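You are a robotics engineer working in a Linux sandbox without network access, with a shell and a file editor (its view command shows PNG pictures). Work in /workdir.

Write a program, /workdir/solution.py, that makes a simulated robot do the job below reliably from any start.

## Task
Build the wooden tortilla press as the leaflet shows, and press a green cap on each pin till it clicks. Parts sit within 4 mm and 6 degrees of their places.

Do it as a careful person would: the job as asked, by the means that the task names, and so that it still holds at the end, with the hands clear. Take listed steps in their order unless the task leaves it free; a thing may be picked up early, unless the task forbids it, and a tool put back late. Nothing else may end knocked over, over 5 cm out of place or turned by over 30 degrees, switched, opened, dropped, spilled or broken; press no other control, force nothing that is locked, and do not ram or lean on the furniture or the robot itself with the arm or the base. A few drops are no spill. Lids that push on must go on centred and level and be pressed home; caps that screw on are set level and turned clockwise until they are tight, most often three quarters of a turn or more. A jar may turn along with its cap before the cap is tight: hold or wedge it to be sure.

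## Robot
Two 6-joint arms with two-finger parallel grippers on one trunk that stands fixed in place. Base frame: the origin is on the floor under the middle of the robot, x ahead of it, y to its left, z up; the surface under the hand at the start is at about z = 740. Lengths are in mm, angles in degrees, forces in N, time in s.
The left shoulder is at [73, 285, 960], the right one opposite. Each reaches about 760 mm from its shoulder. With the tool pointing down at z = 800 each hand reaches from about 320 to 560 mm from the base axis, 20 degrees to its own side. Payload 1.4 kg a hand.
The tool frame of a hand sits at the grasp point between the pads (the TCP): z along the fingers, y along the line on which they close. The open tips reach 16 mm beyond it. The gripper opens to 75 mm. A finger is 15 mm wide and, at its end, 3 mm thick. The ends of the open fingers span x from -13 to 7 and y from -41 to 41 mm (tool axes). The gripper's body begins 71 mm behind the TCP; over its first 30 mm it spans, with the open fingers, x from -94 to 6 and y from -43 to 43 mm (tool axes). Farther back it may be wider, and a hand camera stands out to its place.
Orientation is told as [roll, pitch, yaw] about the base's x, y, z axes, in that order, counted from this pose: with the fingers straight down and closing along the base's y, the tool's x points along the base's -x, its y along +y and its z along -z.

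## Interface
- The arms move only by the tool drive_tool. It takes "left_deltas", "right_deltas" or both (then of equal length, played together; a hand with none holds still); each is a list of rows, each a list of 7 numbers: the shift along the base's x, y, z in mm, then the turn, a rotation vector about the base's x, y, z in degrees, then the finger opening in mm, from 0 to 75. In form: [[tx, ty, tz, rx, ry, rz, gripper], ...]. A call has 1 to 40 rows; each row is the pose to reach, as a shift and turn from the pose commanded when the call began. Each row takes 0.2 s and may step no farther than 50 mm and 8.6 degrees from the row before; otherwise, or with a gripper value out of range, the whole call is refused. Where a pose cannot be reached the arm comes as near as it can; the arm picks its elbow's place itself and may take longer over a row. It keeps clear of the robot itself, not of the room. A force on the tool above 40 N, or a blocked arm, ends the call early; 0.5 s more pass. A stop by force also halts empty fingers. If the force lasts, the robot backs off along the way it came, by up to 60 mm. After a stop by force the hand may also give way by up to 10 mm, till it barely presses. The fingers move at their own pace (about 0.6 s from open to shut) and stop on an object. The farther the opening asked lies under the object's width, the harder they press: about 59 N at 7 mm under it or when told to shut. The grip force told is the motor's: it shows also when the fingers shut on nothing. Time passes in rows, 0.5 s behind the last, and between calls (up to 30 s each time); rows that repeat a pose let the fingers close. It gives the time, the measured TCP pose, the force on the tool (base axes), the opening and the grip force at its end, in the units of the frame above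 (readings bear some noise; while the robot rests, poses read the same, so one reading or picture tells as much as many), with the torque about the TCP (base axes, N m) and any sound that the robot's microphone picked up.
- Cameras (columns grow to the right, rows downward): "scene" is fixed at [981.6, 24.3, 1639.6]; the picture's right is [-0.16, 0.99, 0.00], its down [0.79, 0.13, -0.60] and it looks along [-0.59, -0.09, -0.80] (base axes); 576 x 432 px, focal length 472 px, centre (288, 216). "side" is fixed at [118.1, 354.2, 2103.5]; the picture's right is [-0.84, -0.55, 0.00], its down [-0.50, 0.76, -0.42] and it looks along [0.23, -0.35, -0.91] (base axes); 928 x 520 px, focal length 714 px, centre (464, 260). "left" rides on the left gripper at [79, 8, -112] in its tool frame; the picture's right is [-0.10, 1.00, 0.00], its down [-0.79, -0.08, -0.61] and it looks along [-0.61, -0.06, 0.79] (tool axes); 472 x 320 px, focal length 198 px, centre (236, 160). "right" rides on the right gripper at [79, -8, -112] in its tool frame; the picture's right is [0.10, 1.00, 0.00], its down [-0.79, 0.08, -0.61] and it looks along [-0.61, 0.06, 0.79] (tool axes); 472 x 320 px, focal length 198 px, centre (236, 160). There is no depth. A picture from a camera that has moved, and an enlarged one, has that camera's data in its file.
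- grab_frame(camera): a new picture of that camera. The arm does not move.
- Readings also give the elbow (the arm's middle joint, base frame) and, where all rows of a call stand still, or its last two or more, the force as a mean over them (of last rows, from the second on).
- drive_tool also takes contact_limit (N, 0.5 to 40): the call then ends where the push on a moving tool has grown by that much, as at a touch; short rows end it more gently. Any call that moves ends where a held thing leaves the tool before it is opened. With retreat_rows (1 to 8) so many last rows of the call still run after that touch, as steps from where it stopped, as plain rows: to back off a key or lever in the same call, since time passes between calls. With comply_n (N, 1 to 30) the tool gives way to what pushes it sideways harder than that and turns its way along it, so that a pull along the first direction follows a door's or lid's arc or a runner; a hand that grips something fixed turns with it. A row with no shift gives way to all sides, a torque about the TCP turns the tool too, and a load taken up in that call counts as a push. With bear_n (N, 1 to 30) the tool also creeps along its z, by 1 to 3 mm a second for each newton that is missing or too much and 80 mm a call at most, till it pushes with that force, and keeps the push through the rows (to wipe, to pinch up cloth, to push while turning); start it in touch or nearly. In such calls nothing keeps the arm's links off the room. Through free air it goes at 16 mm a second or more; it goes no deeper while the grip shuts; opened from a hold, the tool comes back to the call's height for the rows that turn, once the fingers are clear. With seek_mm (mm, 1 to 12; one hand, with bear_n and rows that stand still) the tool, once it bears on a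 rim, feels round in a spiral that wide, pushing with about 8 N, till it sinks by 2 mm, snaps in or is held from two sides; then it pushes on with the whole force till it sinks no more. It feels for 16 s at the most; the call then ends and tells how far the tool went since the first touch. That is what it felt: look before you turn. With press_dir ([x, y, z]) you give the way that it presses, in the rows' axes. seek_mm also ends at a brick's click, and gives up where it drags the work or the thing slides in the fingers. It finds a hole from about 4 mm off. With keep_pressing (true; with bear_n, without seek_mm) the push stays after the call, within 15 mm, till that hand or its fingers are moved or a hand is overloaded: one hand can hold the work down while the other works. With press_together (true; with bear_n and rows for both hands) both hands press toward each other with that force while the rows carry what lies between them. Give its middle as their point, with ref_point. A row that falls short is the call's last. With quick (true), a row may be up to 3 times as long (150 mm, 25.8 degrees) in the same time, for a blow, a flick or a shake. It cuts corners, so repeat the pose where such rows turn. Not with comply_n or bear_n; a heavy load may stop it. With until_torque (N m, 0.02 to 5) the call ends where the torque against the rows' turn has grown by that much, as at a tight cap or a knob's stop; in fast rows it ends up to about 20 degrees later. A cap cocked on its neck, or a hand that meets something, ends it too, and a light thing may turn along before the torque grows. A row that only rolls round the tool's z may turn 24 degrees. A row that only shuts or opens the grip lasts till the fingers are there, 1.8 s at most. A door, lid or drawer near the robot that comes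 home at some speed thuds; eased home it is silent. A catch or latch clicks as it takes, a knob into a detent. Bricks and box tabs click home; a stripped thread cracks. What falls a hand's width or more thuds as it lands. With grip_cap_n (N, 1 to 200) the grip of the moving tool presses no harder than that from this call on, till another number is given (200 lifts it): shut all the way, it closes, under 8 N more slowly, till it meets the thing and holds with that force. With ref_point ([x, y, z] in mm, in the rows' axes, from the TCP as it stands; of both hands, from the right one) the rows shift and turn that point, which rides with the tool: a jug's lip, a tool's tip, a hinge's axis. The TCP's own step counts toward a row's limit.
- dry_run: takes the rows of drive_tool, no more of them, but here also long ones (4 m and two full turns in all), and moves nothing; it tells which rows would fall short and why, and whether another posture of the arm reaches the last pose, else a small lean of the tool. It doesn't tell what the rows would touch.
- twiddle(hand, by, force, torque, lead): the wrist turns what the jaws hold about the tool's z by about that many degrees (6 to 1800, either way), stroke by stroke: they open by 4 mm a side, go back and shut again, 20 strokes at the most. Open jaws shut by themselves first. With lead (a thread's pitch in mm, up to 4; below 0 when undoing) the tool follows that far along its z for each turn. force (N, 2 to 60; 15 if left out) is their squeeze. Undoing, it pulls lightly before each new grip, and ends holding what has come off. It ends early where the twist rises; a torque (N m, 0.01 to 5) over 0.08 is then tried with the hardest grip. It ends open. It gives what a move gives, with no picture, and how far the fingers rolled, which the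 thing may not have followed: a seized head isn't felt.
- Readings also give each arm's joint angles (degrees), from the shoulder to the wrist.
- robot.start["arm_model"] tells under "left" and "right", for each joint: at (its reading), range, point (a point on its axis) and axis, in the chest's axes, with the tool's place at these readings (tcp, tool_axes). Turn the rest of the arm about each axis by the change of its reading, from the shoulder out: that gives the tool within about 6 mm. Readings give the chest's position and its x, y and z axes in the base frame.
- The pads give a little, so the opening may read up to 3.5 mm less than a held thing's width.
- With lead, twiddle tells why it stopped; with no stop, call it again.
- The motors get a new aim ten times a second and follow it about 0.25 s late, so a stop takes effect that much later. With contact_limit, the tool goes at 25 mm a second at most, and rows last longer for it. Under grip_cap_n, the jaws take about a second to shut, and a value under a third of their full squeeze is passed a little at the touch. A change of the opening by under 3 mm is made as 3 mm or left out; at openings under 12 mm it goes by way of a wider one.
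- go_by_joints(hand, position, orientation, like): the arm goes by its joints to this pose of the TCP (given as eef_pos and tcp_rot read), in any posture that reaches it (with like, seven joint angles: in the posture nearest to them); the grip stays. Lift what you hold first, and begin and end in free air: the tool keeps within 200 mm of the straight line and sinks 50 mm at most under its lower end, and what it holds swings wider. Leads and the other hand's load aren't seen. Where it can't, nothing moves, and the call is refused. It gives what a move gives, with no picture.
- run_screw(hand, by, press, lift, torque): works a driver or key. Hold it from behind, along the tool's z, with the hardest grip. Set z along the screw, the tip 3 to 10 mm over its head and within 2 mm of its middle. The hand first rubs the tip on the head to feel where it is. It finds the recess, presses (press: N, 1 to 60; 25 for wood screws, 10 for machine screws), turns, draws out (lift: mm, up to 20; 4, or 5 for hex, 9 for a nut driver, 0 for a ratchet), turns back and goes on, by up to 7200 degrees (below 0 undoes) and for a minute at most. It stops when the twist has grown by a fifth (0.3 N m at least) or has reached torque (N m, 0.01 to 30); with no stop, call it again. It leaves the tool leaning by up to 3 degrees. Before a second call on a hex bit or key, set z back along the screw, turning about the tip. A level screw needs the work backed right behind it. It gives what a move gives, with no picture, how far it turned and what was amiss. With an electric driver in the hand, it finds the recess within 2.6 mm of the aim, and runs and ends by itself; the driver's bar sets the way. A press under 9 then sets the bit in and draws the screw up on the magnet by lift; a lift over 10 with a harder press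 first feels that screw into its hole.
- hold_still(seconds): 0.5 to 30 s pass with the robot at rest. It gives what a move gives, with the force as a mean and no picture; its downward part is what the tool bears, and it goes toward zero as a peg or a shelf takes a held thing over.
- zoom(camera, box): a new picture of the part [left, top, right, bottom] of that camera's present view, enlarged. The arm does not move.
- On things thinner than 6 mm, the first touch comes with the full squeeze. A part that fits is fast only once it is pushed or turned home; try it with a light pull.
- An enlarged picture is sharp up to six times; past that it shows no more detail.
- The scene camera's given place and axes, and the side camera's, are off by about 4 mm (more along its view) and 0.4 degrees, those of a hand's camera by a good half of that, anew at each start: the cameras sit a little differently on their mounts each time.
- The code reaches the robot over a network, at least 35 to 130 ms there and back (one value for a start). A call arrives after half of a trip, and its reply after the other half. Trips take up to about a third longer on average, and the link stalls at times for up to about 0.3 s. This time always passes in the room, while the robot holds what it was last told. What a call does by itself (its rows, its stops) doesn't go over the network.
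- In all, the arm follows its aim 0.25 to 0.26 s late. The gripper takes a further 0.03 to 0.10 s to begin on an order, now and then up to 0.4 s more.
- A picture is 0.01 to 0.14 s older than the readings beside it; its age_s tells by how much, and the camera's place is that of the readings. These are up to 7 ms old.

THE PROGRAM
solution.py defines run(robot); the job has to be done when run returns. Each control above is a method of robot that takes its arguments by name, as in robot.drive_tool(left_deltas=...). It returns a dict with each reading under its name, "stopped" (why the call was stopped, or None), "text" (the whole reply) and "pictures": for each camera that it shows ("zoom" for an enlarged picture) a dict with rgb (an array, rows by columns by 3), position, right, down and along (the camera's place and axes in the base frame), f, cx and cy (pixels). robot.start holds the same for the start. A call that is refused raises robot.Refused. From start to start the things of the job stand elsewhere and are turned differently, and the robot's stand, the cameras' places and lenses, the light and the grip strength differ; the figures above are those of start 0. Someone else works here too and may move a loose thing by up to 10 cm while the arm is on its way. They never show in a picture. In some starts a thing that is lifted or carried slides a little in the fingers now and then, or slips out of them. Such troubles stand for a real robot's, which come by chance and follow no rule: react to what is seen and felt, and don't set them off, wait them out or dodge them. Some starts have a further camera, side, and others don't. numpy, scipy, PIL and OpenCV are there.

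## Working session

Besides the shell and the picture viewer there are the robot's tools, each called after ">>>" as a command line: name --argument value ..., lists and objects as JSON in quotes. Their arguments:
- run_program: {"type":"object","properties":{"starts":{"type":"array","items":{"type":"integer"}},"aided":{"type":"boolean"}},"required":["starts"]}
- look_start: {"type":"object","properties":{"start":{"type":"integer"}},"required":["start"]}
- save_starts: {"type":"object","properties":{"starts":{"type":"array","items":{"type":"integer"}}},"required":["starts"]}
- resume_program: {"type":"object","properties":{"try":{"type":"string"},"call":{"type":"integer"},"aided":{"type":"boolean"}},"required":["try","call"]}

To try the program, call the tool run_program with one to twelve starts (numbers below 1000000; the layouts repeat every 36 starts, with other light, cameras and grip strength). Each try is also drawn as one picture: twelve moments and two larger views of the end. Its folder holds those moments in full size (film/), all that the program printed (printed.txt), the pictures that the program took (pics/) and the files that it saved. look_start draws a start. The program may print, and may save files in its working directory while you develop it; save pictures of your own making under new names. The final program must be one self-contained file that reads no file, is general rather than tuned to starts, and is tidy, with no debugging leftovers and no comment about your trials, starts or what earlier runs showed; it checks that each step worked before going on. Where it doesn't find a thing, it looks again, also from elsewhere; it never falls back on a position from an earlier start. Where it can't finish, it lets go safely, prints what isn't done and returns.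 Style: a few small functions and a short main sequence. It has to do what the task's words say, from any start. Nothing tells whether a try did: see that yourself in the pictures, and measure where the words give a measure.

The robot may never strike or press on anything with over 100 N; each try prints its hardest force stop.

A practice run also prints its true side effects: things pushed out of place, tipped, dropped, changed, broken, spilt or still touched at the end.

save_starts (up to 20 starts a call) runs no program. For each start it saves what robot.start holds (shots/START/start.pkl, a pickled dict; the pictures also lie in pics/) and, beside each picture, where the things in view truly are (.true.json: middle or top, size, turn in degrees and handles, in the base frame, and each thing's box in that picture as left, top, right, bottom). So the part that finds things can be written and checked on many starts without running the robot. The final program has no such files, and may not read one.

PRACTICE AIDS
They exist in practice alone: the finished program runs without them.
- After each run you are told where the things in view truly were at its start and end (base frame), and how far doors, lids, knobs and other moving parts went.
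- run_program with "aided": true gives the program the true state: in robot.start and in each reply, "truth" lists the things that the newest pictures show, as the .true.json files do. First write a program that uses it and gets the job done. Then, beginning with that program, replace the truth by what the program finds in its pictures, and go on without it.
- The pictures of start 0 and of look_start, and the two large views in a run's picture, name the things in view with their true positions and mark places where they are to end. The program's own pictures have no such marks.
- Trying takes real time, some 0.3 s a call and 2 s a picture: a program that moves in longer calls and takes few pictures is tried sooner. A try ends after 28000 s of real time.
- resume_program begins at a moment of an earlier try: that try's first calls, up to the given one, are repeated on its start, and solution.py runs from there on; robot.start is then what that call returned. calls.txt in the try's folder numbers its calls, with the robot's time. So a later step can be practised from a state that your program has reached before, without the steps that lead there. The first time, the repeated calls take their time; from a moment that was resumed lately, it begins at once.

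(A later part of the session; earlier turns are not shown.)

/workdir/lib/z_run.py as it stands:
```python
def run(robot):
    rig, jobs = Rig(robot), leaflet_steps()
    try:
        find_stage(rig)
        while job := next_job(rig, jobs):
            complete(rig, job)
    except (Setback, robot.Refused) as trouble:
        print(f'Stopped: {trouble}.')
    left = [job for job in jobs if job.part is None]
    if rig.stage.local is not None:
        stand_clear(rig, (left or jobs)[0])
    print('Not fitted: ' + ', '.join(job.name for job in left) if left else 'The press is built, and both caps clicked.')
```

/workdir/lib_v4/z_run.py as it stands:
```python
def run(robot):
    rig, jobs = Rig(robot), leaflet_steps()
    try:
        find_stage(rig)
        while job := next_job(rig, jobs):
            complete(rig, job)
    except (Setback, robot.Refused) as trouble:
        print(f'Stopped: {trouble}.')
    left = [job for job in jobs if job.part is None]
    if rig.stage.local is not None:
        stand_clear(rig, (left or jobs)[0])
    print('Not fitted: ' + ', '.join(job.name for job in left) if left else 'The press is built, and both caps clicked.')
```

```bash
cd /workdir && ls && wc -l lib/*.py && cat build.sh final.sh
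```

```text
__pycache__
an1.py
an2.py
an3.py
an4.py
an5.py
an6.py
an7.py
build.sh
cache
cal0.pkl
cal1.pkl
cal2.pkl
cal4.pkl
cal_test.py
cams0.pkl
ck.py
devlog.py
dimfit.py
dims.py
dry.py
ed.py
final.sh
final_v1.py
grip.py
kin0.py
lib
lib_v1
lib_v2
lib_v3
lib_v4
load.py
logtools.py
lst.py
m.png
m1.png
mkviews.py
mkworld.py
mont.py
nn.sh
par.sh
pics
pics.py
rect.py
runs
shots
showlog.py
solution.py
src
start0
t1.py
t10.py
t11.py
t12.py
t13.py
t14.py
t15.py
t16.py
t17.py
t18.py
t19.py
t2.py
t20.py
t21.py
t22.py
t23.py
t24.py
t25.py
t26.py
t27.py
t28.py
t29.py
t3.py
t30.py
t31.py
t32.py
t33.py
t34.py
t35.py
t36.py
t37.py
t38.py
t39.py
t4.py
t40.py
t41.py
t42.py
t43.py
t44.py
t45.py
t5.py
t6.py
t7.py
t8.py
t9.py
vis0.py
xa.py
xb.py
xc.py
xcommon.py
xd.py
xe.py
xf.py
xg.py
xh.py
xi.py
xj.py
xk.py
   82 lib/a_geometry.py
   85 lib/b2_parts.py
  118 lib/b_shapes.py
  189 lib/c_vision.py
  166 lib/d_arm.py
   98 lib/e_rig.py
  138 lib/f_motion.py
   81 lib/g_look.py
  196 lib/h_find.py
   61 lib/i_survey.py
  170 lib/j_plan.py
   83 lib/k_jobs.py
  151 lib/l_handle.py
   51 lib/m_cap.py
   99 lib/n_main.py
   12 lib/z_run.py
 1780 total
#!/bin/bash
# usage: build.sh [extra files...]  -> solution.py
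cd /workdir
cat lib/a_geometry.py lib/b_shapes.py lib/c_vision.py lib/b2_parts.py lib/d_arm.py lib/e_rig.py lib/f_motion.py lib/g_look.py $(ls lib/[h-y]_*.py 2>/dev/null) "$@" > solution.py
python3 -m py_compile solution.py && wc -l solution.py
#!/bin/bash
# the final program: the library without its notes
cd /workdir && ./build.sh lib/z_run.py >/dev/null && grep -v "note(" solution.py > /tmp/s.py && cp /tmp/s.py solution.py && python3 -m py_compile solution.py && wc -l solution.py && (python3 -m pyflakes solution.py 2>/dev/null; awk 'length>130' solution.py | wc -l)
```

```bash
cd /workdir && cat lib/e_rig.py lib/f_motion.py
```

```text
# ---------------------------------------------------------------- driving and looking

class Rig:
    """The robot with its two arms, its fixed cameras, and the things that it knows of."""

    def __init__(self, robot):
        self.robot, self.heard, self.setbacks, self.busy = robot, [], 0, None
        self.left, self.right = self.arms = [Arm(name, robot.start) for name in ('left', 'right')]
        self.lenses = robot.start['pictures']
        self.fixed = [Body(name, None, picture_pose(picture), spread(4, 0.4))
                      for name, picture in self.lenses.items() if name not in ('left', 'right')]
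        self.stage, self.parts = Part('stage', stage_shape(), DARK, [0 * X]), make_parts()
        self.furniture, self.keep_out, self.laundry = [], [], None

    def other(self, arm):
        return self.left if arm is self.right else self.right

    def holder(self, part):
        return next((arm for arm in self.arms if arm.held is part), None)

    def placed(self):
        return [part for part in self.parts if part.local is not None]

    def things(self):
        return self.furniture + self.keep_out + [self.stage] + self.placed()

    def obstacles(self, arm):
        return [thing for thing in self.things() if thing is not arm.held] + self.other(arm).solids()

    def clicked(self):
        return any('snap' in line or 'click' in line for line in self.heard)

    def hear(self, reply):
        self.heard += [line for line in reply['text'].splitlines() if line.startswith('heard')]
        if 'heard' in reply['text']: note('TEXT', [l for l in reply['text'].splitlines() if 'heard' in l])
        return reply

    def take(self, reply):
        for arm in self.arms:
            arm.read(reply)
        return self.hear(reply)

    def drive(self, paths, **options):
        """Plays lists of joint aims, one for each arm that is to move."""
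        length = max(map(len, paths.values()))
        paths = {arm: np.array([arm.aim, *path] + [path[-1]] * (length - len(path))) for arm, path in paths.items()}
        splits = np.ceil(np.max([stride(arm, path, 46, 8) for arm, path in paths.items()], 0) + 1e-6)
        marks = np.concatenate([k + np.arange(1, n + 1) / n for k, n in enumerate(splits)])
        for first in range(0, len(marks), 40):
            rows = {}
            for arm, path in paths.items():
                aims = np.array([np.interp(marks[first:first + 40], range(length + 1), joint) for joint in path.T]).T
                start, poses = arm.ideal_tool(arm.aim), arm.ideal_tool(aims)
                rows[arm.name + '_deltas'] = np.c_[poses[:, :3, 3] - start[:3, 3], rotvec(poses @ inv(start)),
                                                   np.full(len(aims), arm.grip)].tolist()
                arm.aim = aims[-1]
            reply = self.take(self.robot.drive_tool(**rows, **options))
            if reply['stopped'] or 'out of reach' in reply['text']:
                note('STOPPED', reply['stopped'], [line for line in reply['text'].split('\n') if not line.startswith(('left_', 'right_', 'chest'))])
                for arm in paths:
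                    self.regain(arm, reply)
                raise Setback(reply['stopped'] or 'a move fell short')

    def regain(self, arm, reply):
        """After a call that ended early, makes the arm aim at where it is."""
        arm.aim = arm.q
        self.take(self.robot.go_by_joints(hand=arm.name, position=list(reply[arm.name + '_eef_pos']),
                                          orientation=list(reply[arm.name + '_tcp_rot'])))

    def blockers(self, camera):
        return [body for arm in self.arms for body in arm.solids()[:1 if arm.camera is camera else None]]

    def snap(self, camera, point=None, span=None):
        """A view from the camera; with a span, enlarged to show about that many mm around the point."""
        blockers = self.blockers(camera)
        if span is None:
            return View(self.hear(self.robot.grab_frame(camera=camera.name))['pictures'][camera.name], camera, blockers)
        whole = View(self.lenses[camera.name], camera)
        (pixel,), (depth,) = whole.project(point[None])
        half = whole.size / 2 * np.clip(span * whole.f / depth / whole.size[1], 1 / 6, 1)
        pixel = np.clip(pixel, half, whole.size - half)
        box = np.round(np.r_[pixel - half, pixel + half]).tolist()
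        return View(self.hear(self.robot.zoom(camera=camera.name, box=box))['pictures']['zoom'], camera, blockers)


def stride(arm, postures, shift, turn):
    """How many times that shift or turn the tool moves from each posture to the next."""
    poses = arm.ideal_tool(postures)
    moves = gap(poses[:-1], poses[1:])
    return np.maximum(norm(moves[:, :3], axis=1) / shift, norm(moves[:, 3:], axis=1) / turn)


def steps(arm, start, end, shift=35, turn=7):
    """Postures from start to end, at most that many mm and degrees apart."""
    count = int(8 * stride(arm, np.linspace(start, end, 9), shift, turn).max()) + 1
    return list(np.linspace(start, end, count + 1)[1:])


# ---------------------------------------------------------------- moving

PARKED = np.array([-25, -10, 100, 70, 90, 0.])
STILL, HERE = np.zeros(3), np.eye(4)
TRUNK = Shape([((-95, -440, 798), (157, 440, 855))] + [((20, y - 40, 855), (100, y + 40, 1000)) for y in (-300, 300)], pitch=999)


def clearance(movers, obstacles, most=30.0):
    """The least distance between the movers, at each of their many poses, and the obstacles."""
    least = np.full(len(movers[0].local), most)
    for mover in movers:
        skin, middle, half = mover.shape.skin, mover.shape.middle, mover.shape.half
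        for body in obstacles:
            local = inv(body.T) @ mover.local
            centres, extents = carry(local, [middle])[:, 0], np.abs(local[:, :3, :3]) @ half
            for low, high in body.shape.boxes:
                near = np.maximum(low - centres - extents, centres - extents - high).max(1) < least
                if near.any():
                    points = np.float32(local[near, :3, :3]) @ np.float32(skin.T) + np.float32(local[near, :3, 3:])
                    apart = np.maximum(np.float32(low)[:, None] - points, points - np.float32(high)[:, None])
                    least[near] = np.minimum(least[near], apart.max(1).min(1))
    return least


def strain(q):
    """How near postures are to the joints' limits and to a stretched elbow; infinite if too near."""
    room = np.nan_to_num(np.minimum(q - LOWER - (0, 0, 20, 0, 0, 0), UPPER - q))
    return np.where(room.min(-1) > 6, np.exp(np.minimum(6 - room, 0) / 10).sum(-1), np.inf)


def room_from_robot(arm, postures, width, load=()):
    """The room between the hand and the rest of the robot, as it truly is and as the robot itself reckons it."""
    hand, upper_arm, forearm, wrist, camera = arm.solids(np.vstack([postures, postures - arm.bend(postures)]), width)
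    folded = [Body('', body.shape, inv(upper_arm.local) @ body.local) for body in (hand, camera)]
    trunk = Body('trunk', TRUNK, arm.true_stand() @ inv(arm.stand))
    room = np.minimum(clearance([hand, forearm, wrist, camera], [trunk], 45.0),
                      clearance(folded, [Body('', upper_arm.shape, HERE)], 45.0) + 4)
    room = (room.reshape(2, -1) - [[4], [11]]).min(0)
    return np.minimum(room, clearance(load, [trunk])) if load else room


def room_along(rig, arm, postures):
    width = max(arm.width, arm.grip)
    solids = arm.solids(postures, width)
    load = [Body('load', arm.held.shape, solids[0].local @ arm.grasp())] if arm.held else []
    return np.minimum(clearance(solids + load, rig.obstacles(arm)), room_from_robot(arm, postures, width, load))


def route(rig, arm, goal):
    """Joint aims that take the arm to the goal, well clear of everything."""
    ends = np.array([arm.q, goal])
    end_room, end_tools = room_along(rig, arm, ends), arm.true_frames(ends)[-1]
    for attempt in range(500):
        size, chance, care = min(attempt, 60) ** 0.5, attempt > 3, 1 - attempt / 600
        above = arm.solve(moved(end_tools, size * (7 * Z + chance * RANDOM.normal(0, 3, (2, 3)))))
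        vias = ends + size * (chance * RANDOM.normal(0, 2, (2, 6)) + (0, -7, 0, 5, 0, 0))
        stops = np.array([arm.q, above[0], *vias, above[1], goal])
        wanted = np.isfinite(strain(stops)) & (attempt > 0) & (RANDOM.random(6) > 0.3 * chance)
        legs = list(itertools.pairwise([arm.q, *stops[1:-1][wanted[1:-1]], goal]))
        path = np.array([q for leg in legs for q in steps(arm, *leg, 15, 4)])
        away = norm((arm.true_frames(path)[-1][:, None] - end_tools)[..., :3, 3], axis=-1)
        if (room_along(rig, arm, path) >= np.minimum((end_room - 3 + 0.15 * care * away).min(1), 25 * care)).all():
            return [q for leg in legs for q in steps(arm, *leg)]
    raise Setback(f'no free way for the {arm.name} arm')


def travel(rig, arm, goal):
    """Goes round all obstacles to a posture, and eases into it."""
    if np.isnan(goal).any():
        raise Setback(f'out of the {arm.name} arm\'s reach')
    path = np.array([arm.q, *route(rig, arm, goal)])
    last = np.linspace(path[-2], goal, 11)[[5, 8, 9, 10]]
    play(rig, arm, np.vstack([path[1:-1], last]))


def aims_for(arm, postures, force=STILL, tip=HERE):
    """Aims that make the joints pass through the postures in spite of friction and load."""
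    ahead = postures[np.minimum(np.arange(len(postures)) + 1, len(postures) - 1)]
    behind = np.vstack([arm.q, arm.q, postures])[:len(postures)]
    lags = arm.lag(postures, np.clip((ahead - behind) / 0.12, -1, 1))
    return np.clip(postures + lags + arm.give(postures, force, tip), LOWER + 3, UPPER - 3)


def play(rig, arm, postures, force=STILL, tip=HERE):
    """Goes through the postures, and learns from the last stretch how far the joints trail."""
    if np.isnan(postures).any():
        raise Setback(f'out of the {arm.name} arm\'s reach')
    stretch = postures[-1] - np.vstack([arm.q, postures])[-6:][0]
    rig.drive({arm: aims_for(arm, postures, force, tip)})
    arm.drags += 0.25 * np.clip(postures[-1] - arm.q, -0.6, 0.6) * (np.outer((-1, 1), stretch) > 2)


def glide(rig, arm, target, tip=HERE, force=STILL, pace=5.0):
    """Moves the tip (a frame riding on the tool) straight to the target, by about pace mm a row."""
    start = arm.tool @ tip
    way = gap(start, target)
    count = int(max(norm(way[:3]), 3 * norm(way[3:])) / pace) + 2
    shares = np.r_[0.02, np.arange(1, count) / (count - 0.6), 1]
    play(rig, arm, arm.solve(nudge(start, np.outer(shares, way)) @ inv(tip)), force, tip)


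def creep(rig, arm, target, tip, within, force=STILL):
    """A short step toward the target, by those of the sticky joints that are likeliest to bring the tip within the bounds."""
    here, within = arm.tool @ tip, np.array(within)
    miss, slopes = gap(here, target) / within, arm.jacobian(arm.true_frames(arm.q), here) / within[:, None]
    used = grid(*[(0, 1)] * 6)[1:]
    changes = np.linalg.pinv(slopes * used[:, None]) @ miss * used
    scatter = used * JUMP * norm(slopes, axis=0) * np.where(changes * arm.lean < 0, 1.5, 1)
    change = changes[np.argmin(norm(miss - changes @ slopes.T, axis=1) ** 2 + norm(scatter, axis=1) ** 2)]
    way, rest = np.sign(change), arm.q + arm.give(arm.q, STILL, tip)
    lag = np.where(way * (arm.aim - rest - arm.lag(arm.q, way)) > 0, arm.aim - rest, arm.lag(arm.q, way))
    lag = np.clip(lag, arm.lag(arm.q, -1) - 0.6, arm.lag(arm.q, 1) + 0.6)
    aim = np.clip(arm.q + arm.give(arm.q, force, tip) + lag + change, LOWER + 3, UPPER - 3)
    rig.drive({arm: aim - np.outer((0.8, 0.5, 0.25, 0), change)})


def settle(rig, arm, target, tip, within):
    """Creeps up on the target till the tip is within the bounds."""
    for _ in range(7):
        if (np.abs(gap(arm.tool @ tip, target)) >= within).any():
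            creep(rig, arm, target, tip, within)


def set_grip(rig, arm, opening):
    arm.grip = float(min(opening, 75))
    rig.drive({arm: [arm.aim] * 4})


def park(rig, arm):
    if norm(arm.q - PARKED) > 10:
        travel(rig, arm, PARKED)


def rise(rig, arm):
    if arm.tool[2, 3] < rig.stage.T[2, 3] + 200:
        travel(rig, arm, arm.q - (0, 20, 0, 0, 0, 0))
```

```bash
cd /workdir && cat lib/j_plan.py lib/k_jobs.py
```

```text
# ---------------------------------------------------------------- planning

BACK = pose(-45 * Z)  # where the tool stands before it takes hold and after it lets go
LIFT = 45 * Z
HARDEST_PUSH = 28
SLACK = 13  # by which the fingers open wider than what they take
# tool poses that point away from the shoulder, with a corner of the fingertips at the origin
POKES = spin(Z, np.array([0, 0, 180])) @ spin(Y, np.array([142, 134, 212])) @ pose([(-7, 0, -16), (-7, 0, -16), (7, 0, -16)])


@dataclasses.dataclass
class Move:
    """A part is taken with a grip and brought to a pose, which is its seat or a place to change hands.

    With a skew the hand comes turned by that angle, and the closing fingers swing the part round.
    """
    cost: float
    part: Part
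    arm: Arm
    grip: np.ndarray
    width: float
    skew: float
    target: np.ndarray
    final: bool


def swung(poses, centres, angle):
    """The pose(s) turned about the vertical through the centre(s)."""
    return pose(centres) @ spin(Z, angle) @ pose(-centres) @ poses


def skewed(tools, angle):
    return swung(tools, (tools @ PINCH)[..., :3, 3], angle)


def opening(width, skew=0):
    return float(min(75, width + SLACK + 0.85 * abs(skew)))


def reach_costs(rig, tools, floors, ways_out):
    """For each pose of a part, each arm and each grip: how hard it is to hold it there, to come and to go."""
    corners = np.vstack([grid(*box.T) for box in gripper_shape(40).boxes])
    possible = (tools[..., 2, :3] @ corners.T).min(-1) + tools[..., 2, 3] > floors[:, None]
    costs = np.full((len(tools), 2, tools.shape[1]), np.inf)
    for side, arm in enumerate(rig.arms):
        stages = tools, tools @ BACK, moved(tools, ways_out[:, None])
        costs[:, side][possible] = sum(strain(arm.solve(T[possible])) for T in stages) / 2
    return costs


def push_costs(arm, tools, point, force):
    """How far the soft joints must aim beyond each tool pose to push with the force at the point; infinite if too far."""
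    q, costs = arm.solve(tools), np.full(tools.shape[:-2], np.inf)
    reached = np.isfinite(strain(q))
    if reached.any():
        aims = q[reached] + arm.give(q[reached], force, inv(tools[reached]) @ pose(point))
        possible = np.minimum(aims - LOWER - (0, 0, 15, 0, 0, 0), UPPER - aims).min(-1) > 3
        costs[reached] = np.where(possible, norm((arm.ideal_tool(aims) - tools[reached])[:, :3, 3], axis=1) / 50, np.inf)
    return costs


def crowding(rig, arm, part, tool, width, way_out, skew=0):
    """A cost that rises as the room for the arm runs out when it holds the part with the tool at that pose."""
    things = [thing for thing in rig.things() if thing is not part]
    shut = arm.solve(moved(tool, np.outer((0, 0.2, 0.5, 1), way_out))), width
    wide = arm.solve(np.array([tool, tool @ pose(-20 * Z), tool @ BACK])), opening(width, skew)
    room = min(np.minimum(clearance(arm.solids(*way), things), room_from_robot(arm, *way) / 2).min() for way in (shut, wide))
    if skew:
        room = min(room, clearance(arm.solids(*wide), [part]).min() - 1)
        if not lies_free(rig, part, swung(part.T, (tool @ PINCH)[:3, 3], skew)):
            return np.inf
    return 1.5 / (room + 1) if room > -0.3 else np.inf


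def lies_free(rig, part, T):
    return not sunk(part.shape, T, [rig.stage] + [other for other in rig.placed() if other is not part], 3)


def resting_places(rig, part, turns, count):
    """Poses in which the part can be put down on the board or the bed, clear of the rest."""
    holder, draw = rig.holder(part), np.random.default_rng(rig.setbacks)
    upside = -holder.grasp()[2, :3] if holder else part.T[2, :3]
    rests = [max(rest @ turns, key=lambda T: T[2, :3] @ upside) for rest in part.rests]
    places = carry(rig.stage.T, draw.uniform((-190, -370, 0), (70, 370, 0), (4000, 3)))
    places[:, 2] = floor_under(places, [rig.stage])
    poses = pose(places, np.outer(draw.uniform(0, 360, 4000), Z)) @ draw.choice(rests, 4000)
    feet = carry(poses, part.shape.middle + part.shape.half * grid(*[(-0.7, 0.7)] * 3))
    poses = poses[(np.abs(floor_under(feet.reshape(-1, 3), [rig.stage]).reshape(-1, 8) - places[:, 2:]) < 1).all(1)]
    poses = poses[clearance([Body('', part.shape, moved(poses, 6 * Z))], [rig.stage]) > 5]
    return poses[clearance([Body('', part.shape, poses)], [p for p in rig.placed() if p is not part]) > 12][:count]


def cheapest_chain(costs, seats):
    """The cheapest list of (pose, arm, grip) from the first pose to a seat, by way of the other poses."""
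    onward = np.where(seats, 0, np.inf)
    for _ in range(3):
        carried = (costs + onward[:, None, None]).min(0)
        onward = np.where(seats, 0, 3 + (costs + carried).min((1, 2)))
        onward[0] = np.inf
    carried, chain, at = (costs + onward[:, None, None]).min(0), [], 0
    while not seats[at] and np.isfinite((costs[at] + carried).min()) and len(chain) < 8:
        side, grip = np.unravel_index((costs[at] + carried).argmin(), carried.shape)
        chain += [(at, side, grip), (at := (costs[:, side, grip] + onward).argmin(), side, grip)]
    return chain if seats[at] else []


def plan(rig, part, job, stopovers, skew):
    """The first move of the cheapest way to bring the part to its seat, with so many places to change hands at."""
    holder, seats = rig.holder(part), job.seats(rig)
    grips, widths = part.grips, part.widths
    extras = part.costs + np.random.default_rng(rig.setbacks).uniform(0, 0.4 * rig.setbacks, len(grips))
    if holder:
        grips, widths, extras = np.r_[grips, [inv(holder.grasp()) @ pose(-2.5 * Z)]], np.r_[widths, holder.width], np.r_[extras, 0]
    poses = np.concatenate([[part.T], seats, resting_places(rig, part, job.turns, stopovers)])
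    is_seat = np.isin(np.arange(len(poses)) - 1, range(len(seats)))
    tools, floors = poses[:, None] @ grips, floor_under(poses[:, :3, 3], [rig.stage] + rig.furniture)
    ways_out = np.where(is_seat[:, None], job.way_out(rig, poses), LIFT)
    tools[0], floors[0], ways_out[0] = skewed(tools[0], skew), -np.inf, job.lift(rig, part)
    costs, checked = reach_costs(rig, tools, floors, ways_out) + extras / 2 + 0.5, set()
    costs[is_seat] += job.left(rig, seats)[:, None, None] / 7
    if job.name == 'cap':
        side = int(job.place[1] < 0)
        costs[is_seat, side] += push_costs(rig.arms[side], tools[is_seat], seats[0, :3, 3], HARDEST_PUSH * job.way)
        costs[is_seat, 1 - side] = np.inf
    if holder:
        checked.add(start := (0, rig.arms.index(holder), len(grips) - 1))
        costs[0], costs[start] = np.inf, 0
    while len(checked) < 800 and (chain := cheapest_chain(costs, is_seat)):
        if checked.issuperset(chain):
            at, side, grip = chain[1]
            cost = sum(costs[link] + 1.5 for link in chain) + abs(skew) / 8
            note('plan', part.name, cost, skew, [(int(a), int(s), int(g)) for a, s, g in chain], len(checked))
            return Move(cost, part, rig.arms[side], grips[grip], widths[grip], skew, poses[at], is_seat[at])
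        for at, side, grip in set(chain) - checked:
            costs[at, side, grip] += crowding(rig, rig.arms[side], part, tools[at, grip], widths[grip], ways_out[at],
                                              skew * (at == 0)) - 0.5
        checked.update(chain)
    return None


def best_move(rig, parts, job):
    """The cheapest first move for any of the parts: direct if that is easy, with a skew if nothing else will do."""
    for stopovers, skews in ((0, [0]), (300, [0]), (300, [-15, 15, -25, 25]), (300, [-35, 35, -43, 43])):
        moves = [move for part in parts for skew in skews if (move := plan(rig, part, job, stopovers, skew))]
        best = min(moves, key=lambda move: move.cost, default=None)
        if best and (stopovers or best.cost < 7 + 2 * abs(job.way[0])):
            return best
    return None


def best_drag(rig, posts, job):
    """For posts that no grip can take: the arm, the post, the tool's pose in its hole, and the shift that helps most."""
    offers = []
    for arm, post, heading, length in itertools.product(rig.arms, posts, np.arange(0, 360, 30), (30, 50)):
        start, shift = post.T, length * spin(Z, heading)[:3, 0]
        hole = carry(start, post.shape.hole)[0] + 7 * Z
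        x, y, _ = hole - arm.stand[:3, 3]
        tools = pose(hole, np.arctan2(y, x) / RAD * Z) @ POKES
        tools = [T for T in tools if np.isfinite(strain(arm.solve(np.array([T, moved(T, shift), T @ BACK])))).all()
                 and crowding(rig, arm, post, T, 0, shift) < np.inf]
        if tools and abs(start[2, 0]) > 0.8 and lies_free(rig, post, moved(start, shift)):
            post.local = moved(start, shift)
            move = best_move(rig, [post], job)
            offers.append((-move.cost if move else RANDOM.random() - 99, arm, post, inv(start) @ tools[0], shift))
            post.local = start
    if not offers:
        raise Setback(f'no way to take the {job.name}')
    return best_of(offers)[1:]


# ---------------------------------------------------------------- the steps of the leaflet

@dataclasses.dataclass
class Job:
    """One part's place in the press, in the bed's frame."""
    name: str
    place: tuple
    turns: np.ndarray  # the turns that leave the part as it was
    way: np.ndarray  # along which it goes in
    depth: float  # how far it goes from first touch to its place
    lead: tuple  # its point that goes in first
    leeway: tuple  # how far it may be off its place, in mm and degrees
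    hosts: tuple = ()  # the jobs whose parts take this one
    part: Part = None

    def seat(self, rig):
        shifts = [carry(host.part.T - rig.stage.T @ pose(host.place), host.part.shape.hole)[0] for host in self.hosts]
        return moved(rig.stage.T @ pose(self.place), sum(shifts, STILL) / max(1, len(shifts)))

    def supports(self, rig):
        """The parts that take this one, taken to be nearer their seats till measured anew; a pin may slide and roll."""
        for host in self.hosts:
            seat, slack = host.seat(rig), np.abs(host.way) * X
            host.part.local = nudge(seat, gap(seat, host.part.T) * (1 + np.r_[slack, slack]) / 2)
            host.part.cov = spread(0.55 + 0.6 * slack, 0.7 + 2 * slack)
        return [host.part for host in self.hosts]

    def seats(self, rig):
        """Poses at which the hand may let go; a pin may be left short of its place, to be pushed home by its head."""
        if not self.way[0]:
            return self.seat(rig) @ self.turns
        shorts = np.outer((3, 17) if self.name == 'pin' else [3], -self.way)
        return (self.seat(rig) @ pose(shorts[:, None], np.outer(np.arange(0, 360, 15), X))).reshape(-1, 4, 4)

    def left(self, rig, poses):
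        """How far a part at the pose(s) still has to go in."""
        return (self.seat(rig) - poses)[..., :3, 3] @ rig.stage.T[:3, :3] @ self.way

    def way_out(self, rig, poses):
        return np.multiply.outer(self.left(rig, poses) - self.depth - 12, rig.stage.T[:3, :3] @ self.way)

    def lift(self, rig, part):
        """The shift that frees a part once it is gripped."""
        return self.way_out(rig, part.T) if self.engages(rig, part) else LIFT

    def nearest_turn(self, rig, part):
        return self.turns[norm(gap(self.seat(rig), part.T @ self.turns)[:, 3:], axis=1).argmin()]

    def miss(self, rig, part):
        """Shift and turn from the place to the part."""
        return gap(self.seat(rig), part.T @ self.nearest_turn(rig, part)) * (1, 1, 1, 1 - abs(self.way[0]), 1, 1)

    def candidates(self, rig):
        loose = [part for part in rig.placed() if part.name == self.name and not part.fitted]
        return [part for part in loose if rig.holder(part) or self.engages(rig, part)] or loose

    def check(self, rig):
        """Whether the step is done: a part sits free in the place, or a cap has clicked onto its pin."""
        for part in self.candidates(rig) if self.part is None else ():
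            sits = (np.abs(self.miss(rig, part)) <= self.leeway).all()
            if self.engages(rig, part): note('  miss', self.name, self.miss(rig, part))
            if not rig.holder(part) and (rig.clicked() and self.engages(rig, part) if self.name == 'cap' else sits):
                self.part, part.fitted, part.local = part, True, part.T @ self.nearest_turn(rig, part)
        return self.part is not None

    def engages(self, rig, part):
        miss = self.miss(rig, part)
        return norm(np.cross(miss[:3], self.way)) < 10 and abs(miss[:3] @ self.way) < self.depth and norm(miss[3:]) < 15


def leaflet_steps():
    half, eighth = spin(Z, np.array([0, 180])), spin(X, np.arange(0, 360, 45))
    posts = [Job(name, (x, y, 4.2 + height / 2), half, -Z, 23.8, (0, 0, -height / 2), (2.5, 2.5, 1.5, 4, 4, 4))
             for x in (21.8, -21.8) for name, y, height in (('tall post', -112, 99.8), ('short post', 112, 74.6))]
    tall, short = posts[::2], posts[1::2]
    lid = Job('lid', (0, 0, 28), half[:1], -Z, 29.3, (0, 112, 33.6), (2.5, 2.2, 2.2, 2, 2, 2), short)
    lever = Job('lever', (0, 11.5, 86), spin(Y, np.array([0, 180])), -Z, 30, (0, -123.5, 0), (2.5, 2.2, 2.2, 2, 4, 2), tall)
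    pins = [Job('pin', (-0.8, y, z), eighth, X, 72, (44, 0, 0), (3, 3, 3, 5, 5, 5), hosts)
            for y, z, hosts in ((112, 61.3, short), (-112, 86.3, tall))]
    caps = [Job('cap', (40.2, *pin.place[1:]), eighth, -X, 12.3, (-9.3, 0, 0), pin.leeway, [pin]) for pin in pins]
    return [*posts, lid, pins[0], lever, pins[1], *caps]
```

```bash
cd /workdir && cat lib/l_handle.py lib/m_cap.py lib/n_main.py lib/z_run.py
```

```text
# ---------------------------------------------------------------- handling

def slippage(arm):
    """How far the held part may have slid and swung between the fingers."""
    axes = np.kron(np.eye(2), arm.grasp()[:3, :3])
    return axes.T @ spread((2.5, 0.7, 2.5), (0.8, 4, 0.8)) @ axes


def pick(rig, move, way_out):
    arm, part = move.arm, move.part
    park(rig, rig.other(arm))
    arm.grip, rig.busy = opening(move.width, move.skew), part
    travel(rig, arm, arm.solve(skewed(part.T @ move.grip, move.skew) @ BACK))
    confirm(rig, arm, part, spread(2.5, 2.5))
    tool = skewed(part.T @ move.grip, move.skew)
    glide(rig, arm, tool)
    settle(rig, arm, tool, HERE, (1.5, 1.2, 1.2, 1.5, 1.5, 1.5))
    note('  arrive', gap(tool, arm.tool))
    set_grip(rig, arm, 0)
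    note('  width', arm.width)
    if abs(arm.width - move.width) > 4:
        raise Setback(f'the fingers missed the {part.name}')
    part.local = arm.tool @ inv(nudge(move.grip, gap(tool, arm.tool) * (1, 0, 1, 0, 1, 0)))
    part.attach(arm.camera)
    arm.held, part.cov = part, spread(1, 0.7)
    glide(rig, arm, moved(arm.tool, way_out), pace=7)
    confirm(rig, arm, part, slippage(arm) * (1 + abs(move.skew) / 10))


def release(rig, arm):
    """Lets the support take what the hand holds, opens the fingers and draws them back."""
    part, arm.held = arm.held, None
    rig.drive({arm: np.linspace(arm.aim, arm.q, 3)[1:]})
    if part:
        part.attach(None)
    tool = arm.tool
    if arm.grip == 0:
        set_grip(rig, arm, arm.width + SLACK * (arm.width > 3) + 0.1)
    glide(rig, arm, tool @ BACK)


def put_down(rig, arm, target):
    part = arm.held
    travel(rig, arm, arm.solve(moved(target, 25 * Z) @ inv(arm.grasp())))
    confirm(rig, arm, part, slippage(arm))
    glide(rig, arm, moved(target, 3 * Z), arm.grasp())
    settle(rig, arm, moved(target, 3 * Z), arm.grasp(), (3, 3, 3, 1, 1, 1))
    glide(rig, arm, moved(part.T, (target[2, 3] - part.T[2, 3] - 1.5) * Z), arm.grasp(), pace=2)
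    release(rig, arm)
    confirm(rig, arm, part, spread(2, 2))


def drag(rig, arm, post, tool, shift):
    """Draws a lying post along with a fingertip in its hole."""
    park(rig, rig.other(arm))
    arm.grip, rig.busy = 0.0, post
    travel(rig, arm, arm.solve(post.T @ tool @ BACK))
    confirm(rig, arm, post, spread(2.5, 2.5))
    hole = post.T @ tool @ PINCH
    glide(rig, arm, moved(hole, 4 * Z), PINCH)
    settle(rig, arm, moved(hole, 3 * Z), PINCH, [1.5] * 6)
    glide(rig, arm, hole, PINCH, -4 * Z, 1)
    glide(rig, arm, moved(hole, shift), PINCH, 1.6 * unit(shift) - 4 * Z, 3)
    post.local = moved(post.T, ((arm.tool @ PINCH - hole)[:3, 3]) * (1, 1, 0))
    glide(rig, arm, arm.tool @ BACK)
    confirm(rig, arm, post, spread(4, 8))


def bring(rig, job):
    """Takes a part to the job's place, changing the grip on the way where that is needed."""
    parts = job.candidates(rig)
    for _ in range(8):
        move = best_move(rig, parts, job)
        if move is None:
            drag(rig, *best_drag(rig, [part for part in parts if 'post' in part.name and not rig.holder(part)], job))
            continue
        parts = [move.part]
        if not move.arm.held:
            pick(rig, move, job.lift(rig, move.part))
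        elif move.final:
            return move
        else:
            put_down(rig, move.arm, move.target)
    raise Setback(f'no good grip on the {job.name}')


class Fitting:
    """A held part on its way into a job's place; its tip is the point that goes in first."""

    def __init__(self, rig, job, move):
        self.rig, self.arm, self.job = rig, move.arm, job
        self.turn = pose(turn=rotvec(inv(job.seat(rig)) @ move.target))
        self.way, self.long = rig.stage.T[:3, :3] @ job.way, move.part.shape.half.max() > 80
        self.within = np.r_[0.6 + 0.9 * np.abs(job.way), [0.45 if self.long else 1] * 3]

    def goal(self, left):
        return moved(self.job.seat(self.rig) @ self.turn @ pose(self.job.lead), -left * self.way)

    def tip(self):
        return self.arm.grasp() @ pose(self.job.lead)

    def offset(self):
        return (self.goal(0) - self.arm.tool @ self.tip())[:3, 3]

    def left(self):
        return self.offset() @ self.way

    def hover(self):
        travel(self.rig, self.arm, self.arm.solve(self.goal(self.job.depth + 12) @ inv(self.tip())))

    def look(self, doubt):
        confirm(self.rig, self.arm, self.arm.held, doubt, self.goal(self.job.depth)[:3, 3], self.job.supports(self.rig))

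    def advance(self, aside, force, end):
        """Goes on in short steps till the part is in or catches."""
        while (before := self.left()) > end:
            target = moved(self.goal(max(before - 7.5, -0.5 if self.long else -1.5)), aside)
            if before > self.job.depth - 1:
                creep(self.rig, self.arm, target, self.tip(), self.within, force)
            else:
                glide(self.rig, self.arm, target, self.tip(), force, 2)
            if self.long and before > self.job.depth - 6:
                self.look(slippage(self.arm) / 4)
            note('    step', gap(self.goal(0), self.arm.tool @ self.tip()))
            if before - self.left() < min(2, before - end) or norm(np.cross(self.offset(), self.way)) > 3.5:
                return

    def sideways(self):
        """How far a long part, which nothing guides lengthwise, is off its place."""
        if self.long:
            self.look(slippage(self.arm) / 4)
        note('    sideways', self.offset())
        return self.long * abs(self.offset() @ self.rig.stage.T[:3, 1])

    def insert(self, end):
        """Lines the part up and slides it in till that much is left; where it catches, backs off, looks and tries again."""
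        rig, arm, left = self.rig, self.arm, self.job.depth
        self.look(slippage(arm))
        for stalls in range(12):
            ahead = np.clip(left, 0, self.job.depth) + (4 if self.long else 2.7)
            glide(rig, arm, self.goal(ahead), self.tip(), pace=3)
            self.look(slippage(arm) / 9)
            aside = np.cross(self.way, RANDOM.normal(0, 0.2 * min(stalls, 5), 3)) * (left > 3.5)
            settle(rig, arm, moved(self.goal(ahead), aside), self.tip(), self.within)
            note('  lined up', gap(self.goal(0), arm.tool @ self.tip()), aside)
            self.advance(aside, self.way * min(stalls, 5) * (ahead < self.job.depth and not self.long), end)
            if (left := self.left()) < end + 1.5 and self.sideways() < 1.3 + 0.08 * stalls:
                return
        raise Setback(f'the {arm.held.name} does not go in')


# ---------------------------------------------------------------- the caps

def brace(rig, job, pin):
    """Takes the job's pin by its head from the front, and slides it home; returns the arm, and the pin's pose in it."""
    arm = rig.arms[job.place[1] > 0]
    ways = grips(Y, X, 20, [-44 * X], range(-50, 51, 10), 12) + grips(Y, -Z, 20, [-41 * X], range(-40, 41, 10), 5)
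    way, holds = rig.stage.T[:3, 0], np.array([grip for grip, _, _ in all_round(ways, X, 10)])
    tools = pin.T @ holds
    costs = push_costs(arm, tools, pin.T[:3, 3], HARDEST_PUSH * way) + strain(arm.solve(tools)) + strain(arm.solve(tools @ BACK))
    for k in np.argsort(costs)[:np.isfinite(costs).sum()]:
        solids = arm.solids(arm.solve(np.array([tools[k], tools[k] @ BACK])), opening(20))
        if crowding(rig, arm, pin, tools[k], 20, STILL) < 0.7 + 0.3 * rig.setbacks and clearance(solids, rig.other(arm).solids()).min() > 25:
            break
    else:
        raise Setback('no way to back the pin')
    arm.grip = opening(20)
    note('brace', arm.name, costs[k], tools[k][:3, 2], tools[k][:3, 1], arm.solve(tools[k]))
    travel(rig, arm, arm.solve(tools[k] @ BACK))
    confirm(rig, arm, pin, spread(1.5, 1.5))
    glide(rig, arm, pin.T @ holds[k] @ pose(-18 * Z))
    settle(rig, arm, pin.T @ holds[k] @ pose(-18 * Z), HERE, (1.5, 1.5, 2, 2, 2, 2))
    glide(rig, arm, pin.T @ holds[k], pace=3)
    settle(rig, arm, pin.T @ holds[k], HERE, (1.5, 1, 1.5, 2, 2, 2))
    set_grip(rig, arm, 0)
    note('  width', arm.width, gap(pin.T @ holds[k], arm.tool))
    if abs(arm.width - 20) > 4:
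        raise Setback('the fingers missed the head of the pin')
    tip = inv(arm.tool) @ pin.T
    glide(rig, arm, moved(pin.T, way * (3 + job.left(rig, pin.T))), tip, pace=2)
    pin.local = arm.tool @ tip
    return arm, tip


def press(fitting, other, backing):
    """Gives cap and pin ever harder pushes against each other till the cap clicks, and eases off again."""
    rig, arm, backed = fitting.rig, fitting.arm, other.solve(other.tool)

    def push(forces):
        q, forces = arm.solve(fitting.goal(fitting.left()) @ inv(fitting.tip())), np.reshape(forces, (-1, 1))
        paths = {arm: q + arm.give(q, forces * fitting.way, fitting.tip()),
                 other: backed + other.give(backed, -1.05 * forces * fitting.way, backing)}
        rig.drive({hand: np.clip(path, LOWER + 3, UPPER - 3) for hand, path in paths.items()})
        note('    push', forces.max(), gap(fitting.goal(0), arm.tool @ fitting.tip()), rig.clicked())

    for force in range(4, HARDEST_PUSH + 5, 2):
        push(np.interp((1, 2, 3, 4, 4, 4, 4, 3, 2, 1, 0), (0, 4), (min(force, 8), force)))
        if rig.clicked():
            break
    push((6, 4, 2, 0))


# ---------------------------------------------------------------- the job

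def fit_part(rig, job):
    """Fetches a part and puts it in the job's place; a cap is pressed on while the other hand backs its pin."""
    move = bring(rig, job)
    fitting = Fitting(rig, job, move)
    fitting.hover()
    if job.name == 'cap':
        other, backing = brace(rig, job.hosts[0], job.hosts[0].part)
        fitting.insert(4)
        press(fitting, other, backing)
        release(rig, move.arm)
        release(rig, other)
    else:
        fitting.insert(max(0.8, job.left(rig, move.target) - 2.5))
        release(rig, move.arm)
    confirm(rig, move.arm, move.part, spread(1.5, 1.5), None, job.supports(rig))


def push_home(rig, job):
    """Slides a pin home that is through both posts but stands out."""
    for pin in job.candidates(rig):
        if pin.name == 'pin' and not rig.holder(pin) and job.engages(rig, pin) and job.left(rig, pin.T) < 24:
            park(rig, rig.arms[job.place[1] < 0])
            arm, _ = brace(rig, job, pin)
            rig.busy = pin
            release(rig, arm)
            confirm(rig, arm, pin, spread(2.5, 2.5), None, job.supports(rig))


def draw_back(rig, job, arm):
    """Gets a hand out of the work, with the part that it still holds, unless that is a cap which has clicked."""
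    if arm.held and arm.width > 5 and not (job.name == 'cap' and rig.clicked()):
        if job.engages(rig, arm.held):
            glide(rig, arm, moved(arm.tool, job.way_out(rig, arm.held.T)))
    elif arm.held or room_along(rig, arm, arm.q[None])[0] < 6:
        release(rig, arm)


def recover(rig, job):
    """After a setback, frees the hands, and has the part looked for again that they were busy with."""
    for arm in rig.arms:
        draw_back(rig, job, arm)
    part = rig.busy
    if part and (arm := rig.holder(part)):
        remeasure(rig, arm, part, 3 * slippage(arm))
    elif part:
        for arm in rig.arms:
            rise(rig, arm)
        part.hunches = [part.T, job.seat(rig) @ inv(job.nearest_turn(rig, part))]
        part.local = rig.busy = None


def complete(rig, job):
    """Does one step of the leaflet; after a setback, tries again in another way."""
    rig.heard, rig.busy = [], None
    for rig.setbacks in range(10):
        try:
            note('JOB', job.name, job.place, rig.setbacks)
            rig.laundry.local = moved(rig.stage.T, -10 * max(0, rig.setbacks - 2) * Z)
            if rig.setbacks:
                recover(rig, job)
            find_parts(rig)
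            for action in (push_home, fit_part, push_home):
                if not job.check(rig):
                    action(rig, job)
            if job.check(rig):
                return
        except (Setback, rig.robot.Refused, ValueError) as trouble:
            note('SETBACK', trouble, *([__import__('traceback').format_exc()] if isinstance(trouble, ValueError) else []))
            print(f'{job.name}: {trouble}')
    raise Setback(f'the {job.name} could not be fitted')


def next_job(rig, jobs):
    """The next step of the leaflet; of the posts, those that stand upright go first."""
    left = [job for job in jobs if job.part is None]
    easy = [job for job in left if 'post' in job.name and any(abs(part.T[2, 2]) > 0.9 for part in job.candidates(rig))]
    return (easy or left or [None])[0]


def set_aside(rig, job, arm):
    """Puts down what the arm holds, on a free place that it can reach."""
    part, grip = arm.held, inv(arm.grasp())
    for T in resting_places(rig, part, job.turns, 600):
        if np.isfinite(strain(arm.solve(T @ grip))) and crowding(rig, arm, part, T @ grip, arm.width, LIFT) < 1.5:
            return put_down(rig, arm, T)


def stand_clear(rig, job):
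    """Frees the hands and takes them away from the work."""
    for arm in rig.arms * 3:
        with contextlib.suppress(Setback, rig.robot.Refused, ValueError):
            draw_back(rig, job, arm)
            if arm.held:
                set_aside(rig, job, arm)
            park(rig, arm)


def run(robot):
    rig, jobs = Rig(robot), leaflet_steps()
    try:
        find_stage(rig)
        while job := next_job(rig, jobs):
            complete(rig, job)
    except (Setback, robot.Refused) as trouble:
        print(f'Stopped: {trouble}.')
    left = [job for job in jobs if job.part is None]
    if rig.stage.local is not None:
        stand_clear(rig, (left or jobs)[0])
    print('Not fitted: ' + ', '.join(job.name for job in left) if left else 'The press is built, and both caps clicked.')
```

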